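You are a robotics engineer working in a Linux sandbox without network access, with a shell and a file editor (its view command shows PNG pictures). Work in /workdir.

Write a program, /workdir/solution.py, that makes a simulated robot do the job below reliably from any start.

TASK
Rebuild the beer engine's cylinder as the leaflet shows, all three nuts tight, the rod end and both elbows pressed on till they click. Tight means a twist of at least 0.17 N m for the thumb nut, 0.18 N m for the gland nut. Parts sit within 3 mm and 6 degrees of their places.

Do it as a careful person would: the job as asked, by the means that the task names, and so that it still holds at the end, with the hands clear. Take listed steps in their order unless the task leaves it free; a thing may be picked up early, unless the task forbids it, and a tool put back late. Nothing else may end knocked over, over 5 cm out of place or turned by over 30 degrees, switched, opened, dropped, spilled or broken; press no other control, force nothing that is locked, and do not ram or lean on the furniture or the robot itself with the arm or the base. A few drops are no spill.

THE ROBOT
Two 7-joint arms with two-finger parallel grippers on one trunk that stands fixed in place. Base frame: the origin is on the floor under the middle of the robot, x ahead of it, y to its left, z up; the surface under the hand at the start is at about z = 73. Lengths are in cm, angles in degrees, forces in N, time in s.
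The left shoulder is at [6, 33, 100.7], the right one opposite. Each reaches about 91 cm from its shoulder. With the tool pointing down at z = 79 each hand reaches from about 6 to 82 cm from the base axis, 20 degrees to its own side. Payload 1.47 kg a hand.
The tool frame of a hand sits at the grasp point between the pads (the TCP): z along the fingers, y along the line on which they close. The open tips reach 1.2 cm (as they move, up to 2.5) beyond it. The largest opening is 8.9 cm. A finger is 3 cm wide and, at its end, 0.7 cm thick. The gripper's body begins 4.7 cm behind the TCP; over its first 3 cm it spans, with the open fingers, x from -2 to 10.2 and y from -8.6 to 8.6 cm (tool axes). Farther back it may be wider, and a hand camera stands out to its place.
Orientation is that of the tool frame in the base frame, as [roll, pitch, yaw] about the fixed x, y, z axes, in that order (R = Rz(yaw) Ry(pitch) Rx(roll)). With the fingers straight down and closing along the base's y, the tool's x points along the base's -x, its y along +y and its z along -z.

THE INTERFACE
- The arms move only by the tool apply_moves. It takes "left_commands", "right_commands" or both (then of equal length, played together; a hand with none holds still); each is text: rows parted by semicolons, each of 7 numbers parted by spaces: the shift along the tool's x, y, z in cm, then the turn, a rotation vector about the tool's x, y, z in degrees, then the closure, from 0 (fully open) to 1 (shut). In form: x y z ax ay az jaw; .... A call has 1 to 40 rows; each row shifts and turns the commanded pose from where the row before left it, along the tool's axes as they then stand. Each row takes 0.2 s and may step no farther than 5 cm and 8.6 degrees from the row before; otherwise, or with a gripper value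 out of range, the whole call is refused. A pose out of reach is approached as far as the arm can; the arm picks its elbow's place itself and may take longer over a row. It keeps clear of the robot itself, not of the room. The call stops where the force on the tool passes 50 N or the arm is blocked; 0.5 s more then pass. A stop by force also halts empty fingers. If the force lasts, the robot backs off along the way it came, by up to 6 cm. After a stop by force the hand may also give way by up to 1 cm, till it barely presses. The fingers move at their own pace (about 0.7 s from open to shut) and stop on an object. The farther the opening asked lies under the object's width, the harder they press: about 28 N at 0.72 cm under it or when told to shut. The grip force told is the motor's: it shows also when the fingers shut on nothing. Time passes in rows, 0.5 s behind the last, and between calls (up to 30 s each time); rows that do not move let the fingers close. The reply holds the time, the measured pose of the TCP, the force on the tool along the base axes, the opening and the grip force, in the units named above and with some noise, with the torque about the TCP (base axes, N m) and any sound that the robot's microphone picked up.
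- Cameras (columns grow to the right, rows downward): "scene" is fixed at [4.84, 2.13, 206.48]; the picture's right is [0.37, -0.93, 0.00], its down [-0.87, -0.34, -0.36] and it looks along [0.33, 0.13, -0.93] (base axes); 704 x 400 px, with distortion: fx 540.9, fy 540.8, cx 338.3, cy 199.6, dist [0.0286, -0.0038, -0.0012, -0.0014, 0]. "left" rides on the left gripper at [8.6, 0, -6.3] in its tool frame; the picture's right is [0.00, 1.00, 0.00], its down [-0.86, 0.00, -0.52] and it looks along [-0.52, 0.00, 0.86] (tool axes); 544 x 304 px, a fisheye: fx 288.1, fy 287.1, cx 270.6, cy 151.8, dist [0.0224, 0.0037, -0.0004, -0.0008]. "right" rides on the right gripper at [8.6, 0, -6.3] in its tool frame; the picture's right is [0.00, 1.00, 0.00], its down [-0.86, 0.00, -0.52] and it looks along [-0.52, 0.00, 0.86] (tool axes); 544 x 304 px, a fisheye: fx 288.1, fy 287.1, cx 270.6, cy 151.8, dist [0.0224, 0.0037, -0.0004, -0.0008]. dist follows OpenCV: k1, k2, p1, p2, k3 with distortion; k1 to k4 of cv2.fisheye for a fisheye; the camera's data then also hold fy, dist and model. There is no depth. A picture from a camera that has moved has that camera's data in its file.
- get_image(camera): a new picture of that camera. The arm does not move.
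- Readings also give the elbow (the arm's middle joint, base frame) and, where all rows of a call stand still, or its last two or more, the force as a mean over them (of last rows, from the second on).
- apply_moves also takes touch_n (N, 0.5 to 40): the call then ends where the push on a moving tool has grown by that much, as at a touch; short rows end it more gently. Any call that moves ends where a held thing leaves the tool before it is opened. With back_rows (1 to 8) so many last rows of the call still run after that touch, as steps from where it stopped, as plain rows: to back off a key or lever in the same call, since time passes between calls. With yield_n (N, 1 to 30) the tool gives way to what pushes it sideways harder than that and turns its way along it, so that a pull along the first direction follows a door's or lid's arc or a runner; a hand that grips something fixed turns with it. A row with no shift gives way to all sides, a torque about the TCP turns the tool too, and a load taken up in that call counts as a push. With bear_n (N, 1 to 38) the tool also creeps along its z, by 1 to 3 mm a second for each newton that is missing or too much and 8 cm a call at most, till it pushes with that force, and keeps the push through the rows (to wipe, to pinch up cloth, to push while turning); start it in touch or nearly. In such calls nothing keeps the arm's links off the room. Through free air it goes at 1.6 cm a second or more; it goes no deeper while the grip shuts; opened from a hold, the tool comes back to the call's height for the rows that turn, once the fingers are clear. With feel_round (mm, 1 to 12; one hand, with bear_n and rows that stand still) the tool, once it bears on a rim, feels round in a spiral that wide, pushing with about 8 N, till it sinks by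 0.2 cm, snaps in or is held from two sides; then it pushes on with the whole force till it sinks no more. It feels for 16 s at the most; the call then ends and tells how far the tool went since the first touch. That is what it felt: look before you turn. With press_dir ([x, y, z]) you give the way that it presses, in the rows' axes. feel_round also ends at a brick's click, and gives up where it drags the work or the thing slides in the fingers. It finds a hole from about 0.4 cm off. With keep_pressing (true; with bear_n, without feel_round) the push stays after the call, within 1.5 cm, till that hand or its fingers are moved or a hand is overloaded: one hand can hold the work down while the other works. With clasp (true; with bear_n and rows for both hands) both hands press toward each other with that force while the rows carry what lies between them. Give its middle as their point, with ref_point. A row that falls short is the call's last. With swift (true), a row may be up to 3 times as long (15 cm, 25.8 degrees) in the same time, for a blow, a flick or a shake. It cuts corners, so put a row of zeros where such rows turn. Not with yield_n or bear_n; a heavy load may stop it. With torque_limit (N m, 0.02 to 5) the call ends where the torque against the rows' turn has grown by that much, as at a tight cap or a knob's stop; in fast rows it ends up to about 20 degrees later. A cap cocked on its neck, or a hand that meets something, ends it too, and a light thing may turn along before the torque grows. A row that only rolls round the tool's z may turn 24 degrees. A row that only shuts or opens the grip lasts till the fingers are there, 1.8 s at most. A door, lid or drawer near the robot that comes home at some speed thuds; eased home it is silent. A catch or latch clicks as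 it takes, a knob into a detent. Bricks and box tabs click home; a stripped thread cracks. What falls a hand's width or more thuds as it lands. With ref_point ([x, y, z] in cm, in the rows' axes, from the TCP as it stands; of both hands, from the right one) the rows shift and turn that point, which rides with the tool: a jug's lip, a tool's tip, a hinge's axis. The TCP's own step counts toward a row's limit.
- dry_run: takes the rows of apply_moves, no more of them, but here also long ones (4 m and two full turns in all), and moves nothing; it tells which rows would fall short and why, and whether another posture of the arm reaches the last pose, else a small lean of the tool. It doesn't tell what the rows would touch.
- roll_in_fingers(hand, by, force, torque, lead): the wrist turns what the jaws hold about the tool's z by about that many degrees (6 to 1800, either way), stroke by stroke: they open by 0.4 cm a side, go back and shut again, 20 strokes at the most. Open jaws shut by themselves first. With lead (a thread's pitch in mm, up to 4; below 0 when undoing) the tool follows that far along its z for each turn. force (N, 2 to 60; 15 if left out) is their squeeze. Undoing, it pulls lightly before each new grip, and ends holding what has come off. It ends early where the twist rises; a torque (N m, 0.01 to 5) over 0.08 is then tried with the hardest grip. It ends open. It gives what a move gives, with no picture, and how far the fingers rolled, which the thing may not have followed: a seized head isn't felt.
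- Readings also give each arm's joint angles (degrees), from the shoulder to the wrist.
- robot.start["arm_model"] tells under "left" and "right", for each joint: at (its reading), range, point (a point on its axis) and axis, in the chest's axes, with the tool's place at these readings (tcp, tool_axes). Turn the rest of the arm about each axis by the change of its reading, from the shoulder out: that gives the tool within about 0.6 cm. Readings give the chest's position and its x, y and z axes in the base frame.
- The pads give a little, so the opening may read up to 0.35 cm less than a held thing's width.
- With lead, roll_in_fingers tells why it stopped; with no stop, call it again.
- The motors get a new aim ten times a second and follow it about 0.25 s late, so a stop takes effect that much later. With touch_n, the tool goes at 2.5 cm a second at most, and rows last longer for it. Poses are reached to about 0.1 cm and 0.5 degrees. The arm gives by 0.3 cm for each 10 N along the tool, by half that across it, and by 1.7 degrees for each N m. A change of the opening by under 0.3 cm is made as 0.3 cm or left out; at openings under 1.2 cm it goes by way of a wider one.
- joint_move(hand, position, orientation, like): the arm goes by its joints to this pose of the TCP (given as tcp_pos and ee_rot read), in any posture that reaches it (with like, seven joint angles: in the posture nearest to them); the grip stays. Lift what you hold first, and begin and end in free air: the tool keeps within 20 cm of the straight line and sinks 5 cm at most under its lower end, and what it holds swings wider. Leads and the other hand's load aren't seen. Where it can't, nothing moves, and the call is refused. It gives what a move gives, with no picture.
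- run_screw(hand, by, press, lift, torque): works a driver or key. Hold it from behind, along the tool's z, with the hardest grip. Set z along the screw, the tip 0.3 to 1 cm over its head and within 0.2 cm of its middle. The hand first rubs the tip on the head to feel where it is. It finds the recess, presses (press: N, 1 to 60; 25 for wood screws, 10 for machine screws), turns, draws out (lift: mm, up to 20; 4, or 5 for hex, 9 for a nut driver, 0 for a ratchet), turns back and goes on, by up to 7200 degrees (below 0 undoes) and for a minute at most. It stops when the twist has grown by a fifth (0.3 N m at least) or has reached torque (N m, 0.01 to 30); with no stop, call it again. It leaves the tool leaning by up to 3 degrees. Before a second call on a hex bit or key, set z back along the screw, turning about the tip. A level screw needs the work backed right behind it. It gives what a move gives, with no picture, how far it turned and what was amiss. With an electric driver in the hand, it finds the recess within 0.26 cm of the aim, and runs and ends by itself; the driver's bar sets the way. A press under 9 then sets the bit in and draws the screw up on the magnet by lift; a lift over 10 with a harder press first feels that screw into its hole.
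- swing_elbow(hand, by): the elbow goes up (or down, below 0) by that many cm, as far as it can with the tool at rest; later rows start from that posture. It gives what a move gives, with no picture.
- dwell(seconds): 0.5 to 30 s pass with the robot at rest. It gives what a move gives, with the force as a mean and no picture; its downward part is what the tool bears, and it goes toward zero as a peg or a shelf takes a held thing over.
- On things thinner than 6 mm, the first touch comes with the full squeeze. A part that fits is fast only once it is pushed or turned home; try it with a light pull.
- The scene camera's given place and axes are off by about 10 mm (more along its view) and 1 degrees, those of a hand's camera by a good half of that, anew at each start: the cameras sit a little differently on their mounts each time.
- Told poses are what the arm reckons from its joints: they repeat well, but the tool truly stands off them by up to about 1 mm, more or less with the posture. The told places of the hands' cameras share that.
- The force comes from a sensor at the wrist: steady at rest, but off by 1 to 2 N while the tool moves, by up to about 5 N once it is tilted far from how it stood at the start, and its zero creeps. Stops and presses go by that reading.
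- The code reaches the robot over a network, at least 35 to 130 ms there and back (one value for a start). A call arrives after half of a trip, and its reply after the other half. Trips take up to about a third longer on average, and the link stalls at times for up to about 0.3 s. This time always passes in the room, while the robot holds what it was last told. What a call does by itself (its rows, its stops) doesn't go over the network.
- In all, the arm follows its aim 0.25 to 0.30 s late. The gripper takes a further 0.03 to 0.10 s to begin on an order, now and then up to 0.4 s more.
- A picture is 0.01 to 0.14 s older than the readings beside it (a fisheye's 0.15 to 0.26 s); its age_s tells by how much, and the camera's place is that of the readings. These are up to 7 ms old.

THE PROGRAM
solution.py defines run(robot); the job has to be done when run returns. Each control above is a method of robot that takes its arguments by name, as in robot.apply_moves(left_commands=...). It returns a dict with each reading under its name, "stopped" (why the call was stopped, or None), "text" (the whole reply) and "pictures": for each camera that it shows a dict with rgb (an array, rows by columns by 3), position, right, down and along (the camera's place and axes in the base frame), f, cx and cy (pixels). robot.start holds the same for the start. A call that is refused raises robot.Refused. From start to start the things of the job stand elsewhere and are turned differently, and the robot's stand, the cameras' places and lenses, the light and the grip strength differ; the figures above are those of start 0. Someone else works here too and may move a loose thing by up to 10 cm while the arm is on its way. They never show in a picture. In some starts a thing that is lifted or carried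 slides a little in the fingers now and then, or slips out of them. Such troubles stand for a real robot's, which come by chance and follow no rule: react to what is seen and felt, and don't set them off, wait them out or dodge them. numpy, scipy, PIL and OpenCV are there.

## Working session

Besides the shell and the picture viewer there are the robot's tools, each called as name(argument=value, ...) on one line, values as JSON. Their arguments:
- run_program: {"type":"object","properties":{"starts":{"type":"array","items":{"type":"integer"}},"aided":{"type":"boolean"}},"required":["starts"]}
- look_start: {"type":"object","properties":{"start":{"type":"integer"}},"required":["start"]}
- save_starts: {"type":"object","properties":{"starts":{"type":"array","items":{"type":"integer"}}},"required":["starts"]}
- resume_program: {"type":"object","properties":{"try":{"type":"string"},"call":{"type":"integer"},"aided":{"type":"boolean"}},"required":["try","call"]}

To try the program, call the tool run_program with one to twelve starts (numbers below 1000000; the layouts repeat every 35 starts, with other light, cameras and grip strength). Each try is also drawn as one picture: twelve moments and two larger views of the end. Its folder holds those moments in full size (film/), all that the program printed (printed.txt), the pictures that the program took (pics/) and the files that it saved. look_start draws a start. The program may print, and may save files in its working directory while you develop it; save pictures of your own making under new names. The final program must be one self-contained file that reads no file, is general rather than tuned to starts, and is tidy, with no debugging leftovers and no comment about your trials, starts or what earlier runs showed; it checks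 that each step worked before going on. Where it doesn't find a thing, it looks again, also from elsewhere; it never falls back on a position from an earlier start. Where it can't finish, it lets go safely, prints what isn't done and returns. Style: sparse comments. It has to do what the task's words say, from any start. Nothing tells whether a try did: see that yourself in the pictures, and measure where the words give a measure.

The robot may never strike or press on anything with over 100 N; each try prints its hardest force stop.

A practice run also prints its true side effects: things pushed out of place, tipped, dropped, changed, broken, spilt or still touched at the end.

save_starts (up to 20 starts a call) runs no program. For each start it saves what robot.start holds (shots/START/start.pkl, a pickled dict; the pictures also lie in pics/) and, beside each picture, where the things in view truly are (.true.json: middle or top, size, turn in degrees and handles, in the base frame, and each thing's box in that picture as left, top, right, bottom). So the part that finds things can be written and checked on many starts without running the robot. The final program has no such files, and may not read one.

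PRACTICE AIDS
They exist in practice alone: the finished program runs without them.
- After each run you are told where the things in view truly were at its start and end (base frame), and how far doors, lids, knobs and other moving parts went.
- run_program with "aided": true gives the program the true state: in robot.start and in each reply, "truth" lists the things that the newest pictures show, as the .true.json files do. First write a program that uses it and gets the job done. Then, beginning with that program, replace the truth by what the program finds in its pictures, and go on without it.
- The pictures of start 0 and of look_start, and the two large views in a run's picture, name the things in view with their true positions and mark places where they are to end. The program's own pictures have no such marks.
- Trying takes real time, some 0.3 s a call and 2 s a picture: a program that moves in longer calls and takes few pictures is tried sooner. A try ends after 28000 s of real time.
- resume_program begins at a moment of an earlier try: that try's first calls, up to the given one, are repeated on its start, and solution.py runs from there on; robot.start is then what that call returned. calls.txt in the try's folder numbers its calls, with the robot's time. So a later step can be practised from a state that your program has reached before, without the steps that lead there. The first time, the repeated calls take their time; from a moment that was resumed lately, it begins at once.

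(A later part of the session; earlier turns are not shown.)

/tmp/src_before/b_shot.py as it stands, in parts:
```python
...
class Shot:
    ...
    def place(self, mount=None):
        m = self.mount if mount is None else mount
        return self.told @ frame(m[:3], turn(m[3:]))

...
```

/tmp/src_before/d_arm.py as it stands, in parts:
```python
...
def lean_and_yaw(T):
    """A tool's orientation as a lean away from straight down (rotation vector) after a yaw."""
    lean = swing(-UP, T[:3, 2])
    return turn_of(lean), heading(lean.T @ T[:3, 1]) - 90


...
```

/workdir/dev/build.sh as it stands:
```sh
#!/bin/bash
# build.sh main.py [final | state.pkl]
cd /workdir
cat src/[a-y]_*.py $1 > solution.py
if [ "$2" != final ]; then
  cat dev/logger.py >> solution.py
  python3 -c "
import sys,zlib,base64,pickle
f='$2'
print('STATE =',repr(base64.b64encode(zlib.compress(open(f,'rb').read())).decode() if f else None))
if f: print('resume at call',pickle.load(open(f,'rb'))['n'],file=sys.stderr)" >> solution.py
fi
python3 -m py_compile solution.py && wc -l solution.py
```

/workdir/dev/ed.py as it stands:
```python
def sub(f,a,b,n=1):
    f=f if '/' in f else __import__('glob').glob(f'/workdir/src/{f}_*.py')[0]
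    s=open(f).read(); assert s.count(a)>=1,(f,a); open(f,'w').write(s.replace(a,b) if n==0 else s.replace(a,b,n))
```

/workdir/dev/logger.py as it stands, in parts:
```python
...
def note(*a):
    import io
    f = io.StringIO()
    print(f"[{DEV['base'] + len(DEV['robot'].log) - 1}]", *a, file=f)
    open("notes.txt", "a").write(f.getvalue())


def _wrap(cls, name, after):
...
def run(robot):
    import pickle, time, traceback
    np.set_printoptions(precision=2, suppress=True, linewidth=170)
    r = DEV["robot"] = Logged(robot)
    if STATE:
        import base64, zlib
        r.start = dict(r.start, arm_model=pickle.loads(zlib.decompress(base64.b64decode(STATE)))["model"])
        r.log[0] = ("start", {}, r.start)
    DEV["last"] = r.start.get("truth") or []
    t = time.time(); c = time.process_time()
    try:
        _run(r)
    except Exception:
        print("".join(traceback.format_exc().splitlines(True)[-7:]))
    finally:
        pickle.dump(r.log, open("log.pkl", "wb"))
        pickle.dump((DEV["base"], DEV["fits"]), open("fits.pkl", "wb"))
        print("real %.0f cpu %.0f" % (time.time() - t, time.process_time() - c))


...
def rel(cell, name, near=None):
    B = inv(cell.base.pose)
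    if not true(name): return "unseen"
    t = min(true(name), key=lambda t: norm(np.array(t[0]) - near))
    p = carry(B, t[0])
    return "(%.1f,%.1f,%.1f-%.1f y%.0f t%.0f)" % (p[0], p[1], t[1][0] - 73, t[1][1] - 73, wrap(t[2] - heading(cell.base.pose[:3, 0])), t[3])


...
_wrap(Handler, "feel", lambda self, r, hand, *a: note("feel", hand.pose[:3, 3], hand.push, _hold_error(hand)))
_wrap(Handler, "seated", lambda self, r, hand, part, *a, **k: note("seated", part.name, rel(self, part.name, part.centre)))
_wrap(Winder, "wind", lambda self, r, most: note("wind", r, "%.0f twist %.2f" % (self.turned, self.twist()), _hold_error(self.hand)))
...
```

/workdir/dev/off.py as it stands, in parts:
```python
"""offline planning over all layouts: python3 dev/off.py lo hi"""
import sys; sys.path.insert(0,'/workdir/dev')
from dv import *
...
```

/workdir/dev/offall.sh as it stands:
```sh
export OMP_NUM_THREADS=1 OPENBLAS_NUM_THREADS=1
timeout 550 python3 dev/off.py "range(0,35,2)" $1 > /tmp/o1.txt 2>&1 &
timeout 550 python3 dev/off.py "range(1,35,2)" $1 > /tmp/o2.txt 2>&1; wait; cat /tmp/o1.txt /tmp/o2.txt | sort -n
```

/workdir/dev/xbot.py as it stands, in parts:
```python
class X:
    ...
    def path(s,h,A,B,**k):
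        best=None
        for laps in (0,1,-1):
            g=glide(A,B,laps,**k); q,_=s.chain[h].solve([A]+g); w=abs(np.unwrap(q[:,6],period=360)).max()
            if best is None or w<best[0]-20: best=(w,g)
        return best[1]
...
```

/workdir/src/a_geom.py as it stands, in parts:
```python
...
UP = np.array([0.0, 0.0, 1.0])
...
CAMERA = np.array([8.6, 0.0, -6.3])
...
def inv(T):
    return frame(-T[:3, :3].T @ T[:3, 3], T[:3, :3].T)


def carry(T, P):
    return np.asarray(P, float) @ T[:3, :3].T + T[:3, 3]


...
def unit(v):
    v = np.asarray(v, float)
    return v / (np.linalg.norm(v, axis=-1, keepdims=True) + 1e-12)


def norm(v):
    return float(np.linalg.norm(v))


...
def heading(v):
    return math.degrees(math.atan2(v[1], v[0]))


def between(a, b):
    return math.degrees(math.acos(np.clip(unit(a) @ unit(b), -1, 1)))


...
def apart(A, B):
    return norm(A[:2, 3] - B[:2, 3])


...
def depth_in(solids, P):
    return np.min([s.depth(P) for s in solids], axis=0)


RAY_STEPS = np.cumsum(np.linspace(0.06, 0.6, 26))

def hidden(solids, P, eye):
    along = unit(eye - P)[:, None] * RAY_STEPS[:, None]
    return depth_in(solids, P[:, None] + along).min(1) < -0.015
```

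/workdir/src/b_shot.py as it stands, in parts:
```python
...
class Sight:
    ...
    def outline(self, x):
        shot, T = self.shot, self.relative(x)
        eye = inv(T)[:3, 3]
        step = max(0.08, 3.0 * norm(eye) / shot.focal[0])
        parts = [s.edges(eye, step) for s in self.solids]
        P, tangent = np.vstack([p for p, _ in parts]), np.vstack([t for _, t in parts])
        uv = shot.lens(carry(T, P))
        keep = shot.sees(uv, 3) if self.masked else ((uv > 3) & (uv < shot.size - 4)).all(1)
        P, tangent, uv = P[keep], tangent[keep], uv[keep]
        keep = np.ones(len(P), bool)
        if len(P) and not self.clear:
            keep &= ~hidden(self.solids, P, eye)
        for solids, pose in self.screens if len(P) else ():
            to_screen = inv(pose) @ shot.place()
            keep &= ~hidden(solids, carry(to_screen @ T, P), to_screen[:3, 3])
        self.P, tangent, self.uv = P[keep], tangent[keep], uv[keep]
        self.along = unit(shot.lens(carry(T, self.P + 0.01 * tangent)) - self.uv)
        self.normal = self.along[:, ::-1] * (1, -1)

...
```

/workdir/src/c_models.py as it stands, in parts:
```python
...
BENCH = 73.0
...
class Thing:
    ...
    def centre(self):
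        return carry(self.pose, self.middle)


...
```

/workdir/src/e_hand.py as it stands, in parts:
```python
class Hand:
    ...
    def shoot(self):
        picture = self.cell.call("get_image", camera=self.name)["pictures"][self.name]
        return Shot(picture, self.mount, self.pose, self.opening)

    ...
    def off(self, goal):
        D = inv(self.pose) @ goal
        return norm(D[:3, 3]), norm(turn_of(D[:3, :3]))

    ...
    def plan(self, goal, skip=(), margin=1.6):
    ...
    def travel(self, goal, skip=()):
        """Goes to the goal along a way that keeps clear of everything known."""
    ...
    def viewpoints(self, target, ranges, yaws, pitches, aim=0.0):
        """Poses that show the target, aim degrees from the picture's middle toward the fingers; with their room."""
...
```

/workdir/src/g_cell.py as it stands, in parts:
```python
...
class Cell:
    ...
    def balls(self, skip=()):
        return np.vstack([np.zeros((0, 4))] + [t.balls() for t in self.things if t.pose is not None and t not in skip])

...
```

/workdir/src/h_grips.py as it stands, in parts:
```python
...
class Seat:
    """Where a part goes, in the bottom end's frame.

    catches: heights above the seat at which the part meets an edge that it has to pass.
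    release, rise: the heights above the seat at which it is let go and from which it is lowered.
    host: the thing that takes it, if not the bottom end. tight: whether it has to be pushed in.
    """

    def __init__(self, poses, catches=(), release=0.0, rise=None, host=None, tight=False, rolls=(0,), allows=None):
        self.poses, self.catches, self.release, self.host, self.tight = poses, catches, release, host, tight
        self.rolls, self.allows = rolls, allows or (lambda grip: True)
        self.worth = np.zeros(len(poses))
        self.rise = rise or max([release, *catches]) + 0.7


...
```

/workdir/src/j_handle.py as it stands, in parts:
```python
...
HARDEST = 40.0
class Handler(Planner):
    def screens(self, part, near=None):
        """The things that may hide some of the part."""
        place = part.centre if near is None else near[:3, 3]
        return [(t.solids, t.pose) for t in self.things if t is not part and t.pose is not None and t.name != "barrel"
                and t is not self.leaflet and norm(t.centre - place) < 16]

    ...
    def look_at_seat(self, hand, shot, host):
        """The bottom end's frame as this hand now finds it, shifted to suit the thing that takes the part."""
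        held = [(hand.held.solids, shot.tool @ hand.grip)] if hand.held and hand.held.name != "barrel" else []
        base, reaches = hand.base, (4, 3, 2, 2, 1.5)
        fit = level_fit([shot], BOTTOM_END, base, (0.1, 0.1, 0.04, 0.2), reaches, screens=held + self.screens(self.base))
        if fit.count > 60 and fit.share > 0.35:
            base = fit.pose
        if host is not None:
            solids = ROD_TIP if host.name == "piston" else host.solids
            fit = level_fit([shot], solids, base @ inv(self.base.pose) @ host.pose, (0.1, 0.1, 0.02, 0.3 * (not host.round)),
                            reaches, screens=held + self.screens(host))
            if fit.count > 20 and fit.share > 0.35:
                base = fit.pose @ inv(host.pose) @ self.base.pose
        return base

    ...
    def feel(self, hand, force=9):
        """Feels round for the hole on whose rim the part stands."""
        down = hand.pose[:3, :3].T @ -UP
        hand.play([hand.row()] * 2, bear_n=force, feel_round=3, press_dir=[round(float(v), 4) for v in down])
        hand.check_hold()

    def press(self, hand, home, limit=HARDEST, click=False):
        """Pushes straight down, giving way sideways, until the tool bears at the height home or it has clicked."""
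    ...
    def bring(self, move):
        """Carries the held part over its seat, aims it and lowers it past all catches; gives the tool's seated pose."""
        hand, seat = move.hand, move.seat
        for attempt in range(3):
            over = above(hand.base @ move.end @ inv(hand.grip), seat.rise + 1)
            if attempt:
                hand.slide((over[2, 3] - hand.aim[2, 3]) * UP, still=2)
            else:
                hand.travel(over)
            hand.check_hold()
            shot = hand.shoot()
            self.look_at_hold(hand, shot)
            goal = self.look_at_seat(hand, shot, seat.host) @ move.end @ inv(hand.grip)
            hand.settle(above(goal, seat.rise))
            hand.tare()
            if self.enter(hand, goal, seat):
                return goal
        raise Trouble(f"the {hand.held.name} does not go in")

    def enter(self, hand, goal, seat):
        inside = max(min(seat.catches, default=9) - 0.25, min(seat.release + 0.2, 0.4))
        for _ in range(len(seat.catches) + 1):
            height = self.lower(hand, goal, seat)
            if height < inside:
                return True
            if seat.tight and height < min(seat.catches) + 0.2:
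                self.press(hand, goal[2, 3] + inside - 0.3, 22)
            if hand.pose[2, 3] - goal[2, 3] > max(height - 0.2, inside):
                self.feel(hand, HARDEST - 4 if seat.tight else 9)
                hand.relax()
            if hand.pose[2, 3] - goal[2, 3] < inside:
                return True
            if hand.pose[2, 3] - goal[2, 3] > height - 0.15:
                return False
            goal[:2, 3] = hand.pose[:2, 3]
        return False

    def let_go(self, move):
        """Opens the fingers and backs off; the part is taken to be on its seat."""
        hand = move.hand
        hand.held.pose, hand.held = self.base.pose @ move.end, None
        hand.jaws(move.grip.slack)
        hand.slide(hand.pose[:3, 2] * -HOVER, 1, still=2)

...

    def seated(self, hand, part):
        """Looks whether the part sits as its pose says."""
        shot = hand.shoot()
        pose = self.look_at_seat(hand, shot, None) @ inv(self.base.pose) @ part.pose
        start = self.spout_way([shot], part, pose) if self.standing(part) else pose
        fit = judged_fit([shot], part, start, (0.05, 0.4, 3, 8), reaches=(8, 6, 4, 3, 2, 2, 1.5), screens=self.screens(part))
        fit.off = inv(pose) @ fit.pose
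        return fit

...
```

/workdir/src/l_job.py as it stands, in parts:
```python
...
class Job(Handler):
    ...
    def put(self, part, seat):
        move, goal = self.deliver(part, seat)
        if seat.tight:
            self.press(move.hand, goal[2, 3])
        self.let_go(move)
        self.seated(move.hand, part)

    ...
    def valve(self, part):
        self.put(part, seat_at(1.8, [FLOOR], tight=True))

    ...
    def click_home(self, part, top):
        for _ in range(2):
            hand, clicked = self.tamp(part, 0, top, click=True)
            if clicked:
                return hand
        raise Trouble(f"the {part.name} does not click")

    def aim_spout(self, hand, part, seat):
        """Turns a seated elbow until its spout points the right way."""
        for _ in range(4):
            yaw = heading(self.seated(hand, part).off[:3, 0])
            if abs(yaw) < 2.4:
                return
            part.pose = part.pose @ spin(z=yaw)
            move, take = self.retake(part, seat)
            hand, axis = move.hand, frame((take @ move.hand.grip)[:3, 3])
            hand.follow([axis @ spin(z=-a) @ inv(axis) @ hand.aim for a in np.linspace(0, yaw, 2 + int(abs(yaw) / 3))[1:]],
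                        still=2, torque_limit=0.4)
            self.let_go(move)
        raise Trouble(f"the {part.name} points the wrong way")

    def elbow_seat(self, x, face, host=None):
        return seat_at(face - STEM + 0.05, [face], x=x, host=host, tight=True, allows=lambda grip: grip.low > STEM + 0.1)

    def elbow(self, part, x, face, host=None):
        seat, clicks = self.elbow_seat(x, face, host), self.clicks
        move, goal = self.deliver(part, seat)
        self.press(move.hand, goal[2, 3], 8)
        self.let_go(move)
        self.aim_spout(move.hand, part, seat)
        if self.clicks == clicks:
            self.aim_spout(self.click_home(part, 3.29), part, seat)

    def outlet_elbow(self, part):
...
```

View /tmp/m.png

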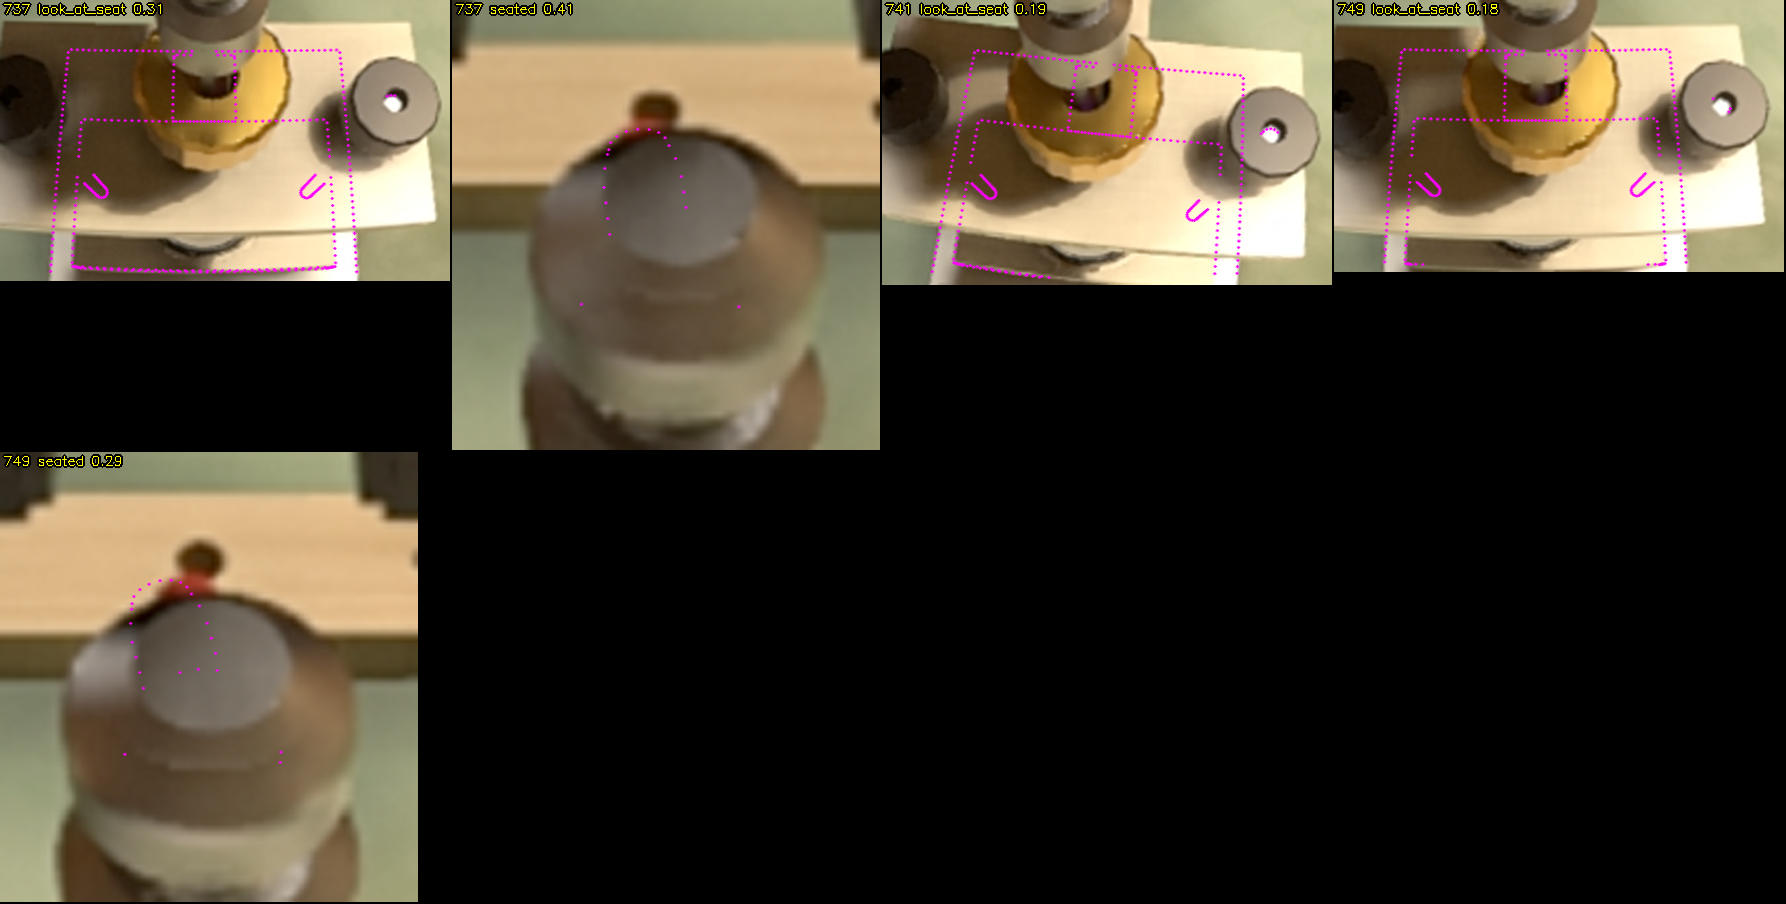

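```bash
cd /workdir && cat > /tmp/e.py <<'EOF'
import sys; sys.path.insert(0,'/workdir/dev')
from ed import sub
sub('a','''def hidden(solids, P, eye):
    along = unit(eye - P)[:, None] * RAY_STEPS[:, None]
    return depth_in(solids, P[:, None] + along).min(1) < -0.015
''','''def hidden(solids, P, eye, far=0.0):
    """Which points the solids hide from the eye; beyond the first few cm, up to far, roughly."""
    steps = np.r_[RAY_STEPS, np.arange(RAY_STEPS[-1] + 0.7, far, 0.9)]
    depth = depth_in(solids, P[:, None] + unit(eye - P)[:, None] * steps[:, None])
    return (depth < np.where(steps > RAY_STEPS[-1], 0.25, -0.015)).any(1)


def screened(screens, P, eye):
    """Which points lie behind one of the screens, pairs of solids and pose."""
    behind = np.zeros(len(P), bool)
    for solids, pose in screens if len(P) else ():
        back = inv(pose)
        behind |= hidden(solids, carry(back, P), carry(back, eye), min(norm(eye - P.mean(0)), 28))
    return behind
''')
sub('b','''        for solids, pose in self.screens if len(P) else ():
            to_screen = inv(pose) @ shot.place()
            keep &= ~hidden(solids, carry(to_screen @ T, P), to_screen[:3, 3])
''','''        keep[keep] = ~screened(self.screens, carry(shot.place() @ T, P[keep]), shot.place()[:3, 3])
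''')
sub('j','''                and t is not self.leaflet and norm(t.centre - place) < 16]''','''                and t is not self.leaflet and norm((t.centre - place)[:2]) < 12]''')
sub('j','''        if host is not None:
            solids =''','''        hosts = [p for p in self.parts if p.name == "top end" and not p.loose and p is not host]
        for host in hosts * (shot.tool[2, 3] > BENCH + 16 and apart(shot.tool, base) < 14) + [host] * bool(host):
            solids =''')
sub('j','''        shot = hand.shoot()
        pose = self.look_at_seat(hand, shot, None) @ inv(self.base.pose) @ part.pose
''','''        shot = self.look_near(hand, part)
        pose = self.look_at_seat(hand, shot, None) @ inv(self.base.pose) @ part.pose
''')
sub('j','''    def seated(self, hand, part):''','''    def look_near(self, hand, part):
        """A picture of a fitted part, from another pose if the present one shows too little of it."""
        P = part.balls()[::1 + len(part.skin) // 60, :3]
        P = P[P[:, 2] > part.centre[2]]
        screens = self.screens(part)

        def shown(T):
            return 1 - screened(screens, P, carry(T, CAMERA)).mean()

        enough = 0.85 if part.name.endswith("elbow") else 0.5
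        if shown(hand.pose) < enough:
            yaws = lean_and_yaw(hand.pose)[1] + np.arange(-120, 121, 20)
            views = hand.viewpoints(part.centre, (17, 20), yaws, (-30, -15, 0, 15, 30))
            views.sort(key=lambda v: sum(hand.off(v[1])) / 100 - v[2] - 6 * min(shown(v[1]), enough + 0.1))
            for _, pose, _ in views[:3]:
                if shown(pose) > shown(hand.pose) and hand.plan(pose) is not None:
                    hand.travel(pose)
                    break
        return hand.shoot()

    def seated(self, hand, part):''')
sub('h','''    host: the thing that takes it, if not the bottom end. tight: whether it has to be pushed in.''','''    host: the thing that takes it, if not the bottom end. force: how hard it may be pushed past the last edge.''')
sub('h','tight=False','force=0')
sub('h','self.host, self.tight = poses, catches, release, host, tight','self.host, self.force = poses, catches, release, host, force')
sub('j','''            if seat.tight and height < min(seat.catches) + 0.2:
                self.press(hand, goal[2, 3] + inside - 0.3, 22)''','''            if seat.force and height < min(seat.catches) + 0.2:
                self.press(hand, goal[2, 3] + inside - 0.3, seat.force)''')
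sub('j','''self.feel(hand, HARDEST - 4 if seat.tight else 9)''','''self.feel(hand, seat.force or 9)''')
sub('l','if seat.tight:','if seat.force:')
sub('l','''x=x, host=host, tight=True,''','''x=x, host=host, force=6,''')
sub('l','tight=True','force=24',0)
sub('l','''        self.press(move.hand, goal[2, 3], 8)
        self.let_go(move)
        self.aim_spout(move.hand, part, seat)
        if self.clicks == clicks:
            self.aim_spout(self.click_home(part, 3.29), part, seat)
''','''        self.press(move.hand, goal[2, 3], 4)
        self.let_go(move)
        self.aim_spout(move.hand, part, seat, 2.2 if self.clicks == clicks else 6)
        if self.clicks == clicks:
            self.aim_spout(self.click_home(part, 3.29), part, seat, 6)
''')
sub('l','def aim_spout(self, hand, part, seat):','def aim_spout(self, hand, part, seat, within):')
sub('l','if abs(yaw) < 2.4:','if abs(yaw) < within:')
s=open('/workdir/dev/m2.py').read()
EOF
python3 /tmp/e.py && cat dev/m2.py && python3 - <<'EOF'
s=open('/workdir/dev/logger.py').read()
s=s.replace('''lambda self, r, hand, part, *a, **k: note("seated", part.name, rel(self, part.name, part.centre)))''','''lambda self, r, hand, part, *a, **k: note("seated", part.name, rel(self, part.name, part.centre), "saw", r.off[:3, 3].round(2), "tilt %.0f yaw %.1f merit %.2f n %d" % (between(r.off[:3, 2], UP), heading(r.off[:3, 0]), r.merit, r.count)))''')
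s=s.replace('''print("".join(traceback.format_exc().splitlines(True)[-7:]))''','''note(traceback.format_exc()); print(traceback.format_exc().splitlines()[-1])''')
s+='''_wrap(Cell, "seek", lambda self, r, parts: parts and note("sought", [(p.name, carry(inv(self.base.pose), p.centre).round(1), round(between(p.pose[:3, 2], UP)), rel(self, p.name, p.centre)) for p in parts]))
_print = print


def print(*a, **k):
    _print(*a, **k)
    if "file" not in k:
        note("!!", *a)
'''
open('/workdir/dev/logger.py','w').write(s)
EOF
bash dev/build.sh dev/m2.py && bash dev/offall.sh
```

```text
def run(robot):
    cell = Job(robot)
    cell.done = 0
    if STATE:
        load_state(cell, STATE)
    else:
        cell.survey()
        cell.clear_the_way()
        save_state(cell, "00")
    for name, step in cell.steps()[cell.done:]:
        note("#", step.__name__)
        cell.do(name, step)
        cell.done += 1
        save_state(cell, "%02d" % cell.done)
    for hand in cell.hands:
        hand.park()
    print("all done", cell.clicks)
2443 solution.py
0 1s |inl r55> r-34(1.7)|out l55> r0|rod l62
1 1s |inl l-32> r-34(1.7)|out r55> l0|rod l85
2 1s |inl r90> r-48> r-34(1.8)|out r55> r0|rod r72
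3 outlet elbow:r102(5.3) 3s |inl r55> l-34(1.8)|out l55> l0|rod r96> r52
4 1s |inl r55> r-38(1.8)|out r90>[20s] l55> r0|rod r85
5 1s |inl l55> l-34(1.7)|out l55> r0|rod r52
6 outlet elbow:l102(4.3) 11s |inl l90>[9s] r55> r-34(1.7)|out r55> l0|rod r72
7 1s |inl l-48> r-34(1.7)|out r62> l0|rod l52
8 1s |inl l90>[10s] r55> r-34(1.7)|out l55> l0|rod r52
9 outlet elbow:l90(5.8) 3s |inl l55> r-34(1.8)|out l55> l0|rod r52
10 outlet elbow:l90(5.7) 2s |inl l55> l-34(1.8)|out l55> r0|rod r62
11 1s |inl l55> r-34(1.7)|out r65>[20s] r62> l0|rod r62
12 1s |inl r70> r-34(1.8)|out r125>[10s] r55> r0|rod r85(2.2)
13 outlet elbow:l90(5.5) 3s |inl r70> r-34(1.7)|out r55> l0|rod l52
14 6s |inl r78> l-38(1.5)|out l90>[19s] r55> l0|rod r52
15 inlet elbow:l91(6.1) 2s |inl r55> r-34(1.7)|out r91>[19s] r55> l0|rod l52
16 1s |inl l55> r-34(1.7)|out l55> l0|rod l52
17 1s |inl l-48> r-34(1.7)|out l-32> l0|rod l85
18 outlet elbow:l91(4.1) 2s |inl r55> r-34(1.8)|out l55> r0|rod r52
19 inlet valve:l0(6.3) 2s |inl l55> l-38(1.8)|out l55> r0|rod l52
20 inlet elbow:r102(4.2) 3s |inl l55> l-34(1.8)|out l55> l0|rod l85
21 6s |inl FAIL!|out l90>[19s] l55> r0|rod l109> l52
22 inlet elbow:l102(5.9) 7s |inl r55> r-34(1.8)|out FAIL!|rod r62
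23 inlet elbow:l55(5.8) 3s |inl r55> r-34(1.7)|out r62> r0|rod l97> l52
24 outlet elbow:l62(5.4) 3s |inl l55> r-34(1.7)|out l55> r0|rod r96> r52
25 1s |inl l-32> r-34(1.9)|out l55> r0|rod r85(2.5)
26 1s |inl r62> l-34(1.8)|out r62> l0|rod l62
27 1s |inl r55> r-34(1.7)|out l55> l0|rod r97> r52
28 outlet elbow:r65(4.1) 4s |inl l55> r-34(1.8)|out r62> l0|rod r62
29 1s |inl r55> r-34(1.8)|out l55> r0|rod l96> r52
30 1s |inl r55> r-34(1.7)|out r55> l0|rod r62
31 inlet valve:r0(6.5) rod end:l97(4.0) outlet elbow:l90(4.1) 4s |inl r55> l-34(1.8)|out l55> r0|rod l52
32 1s |inl l55(1.5)> l63(-1.3)|out l-48> l10(2.4)|rod l62
33 inlet elbow:l78(5.8) outlet elbow:l91(4.0) 4s |inl l55> l-34(1.8)|out l62> r0|rod r62
34 1s |inl l78> r-34(1.8)|out l90>[19s] r55> r0|rod r52
```

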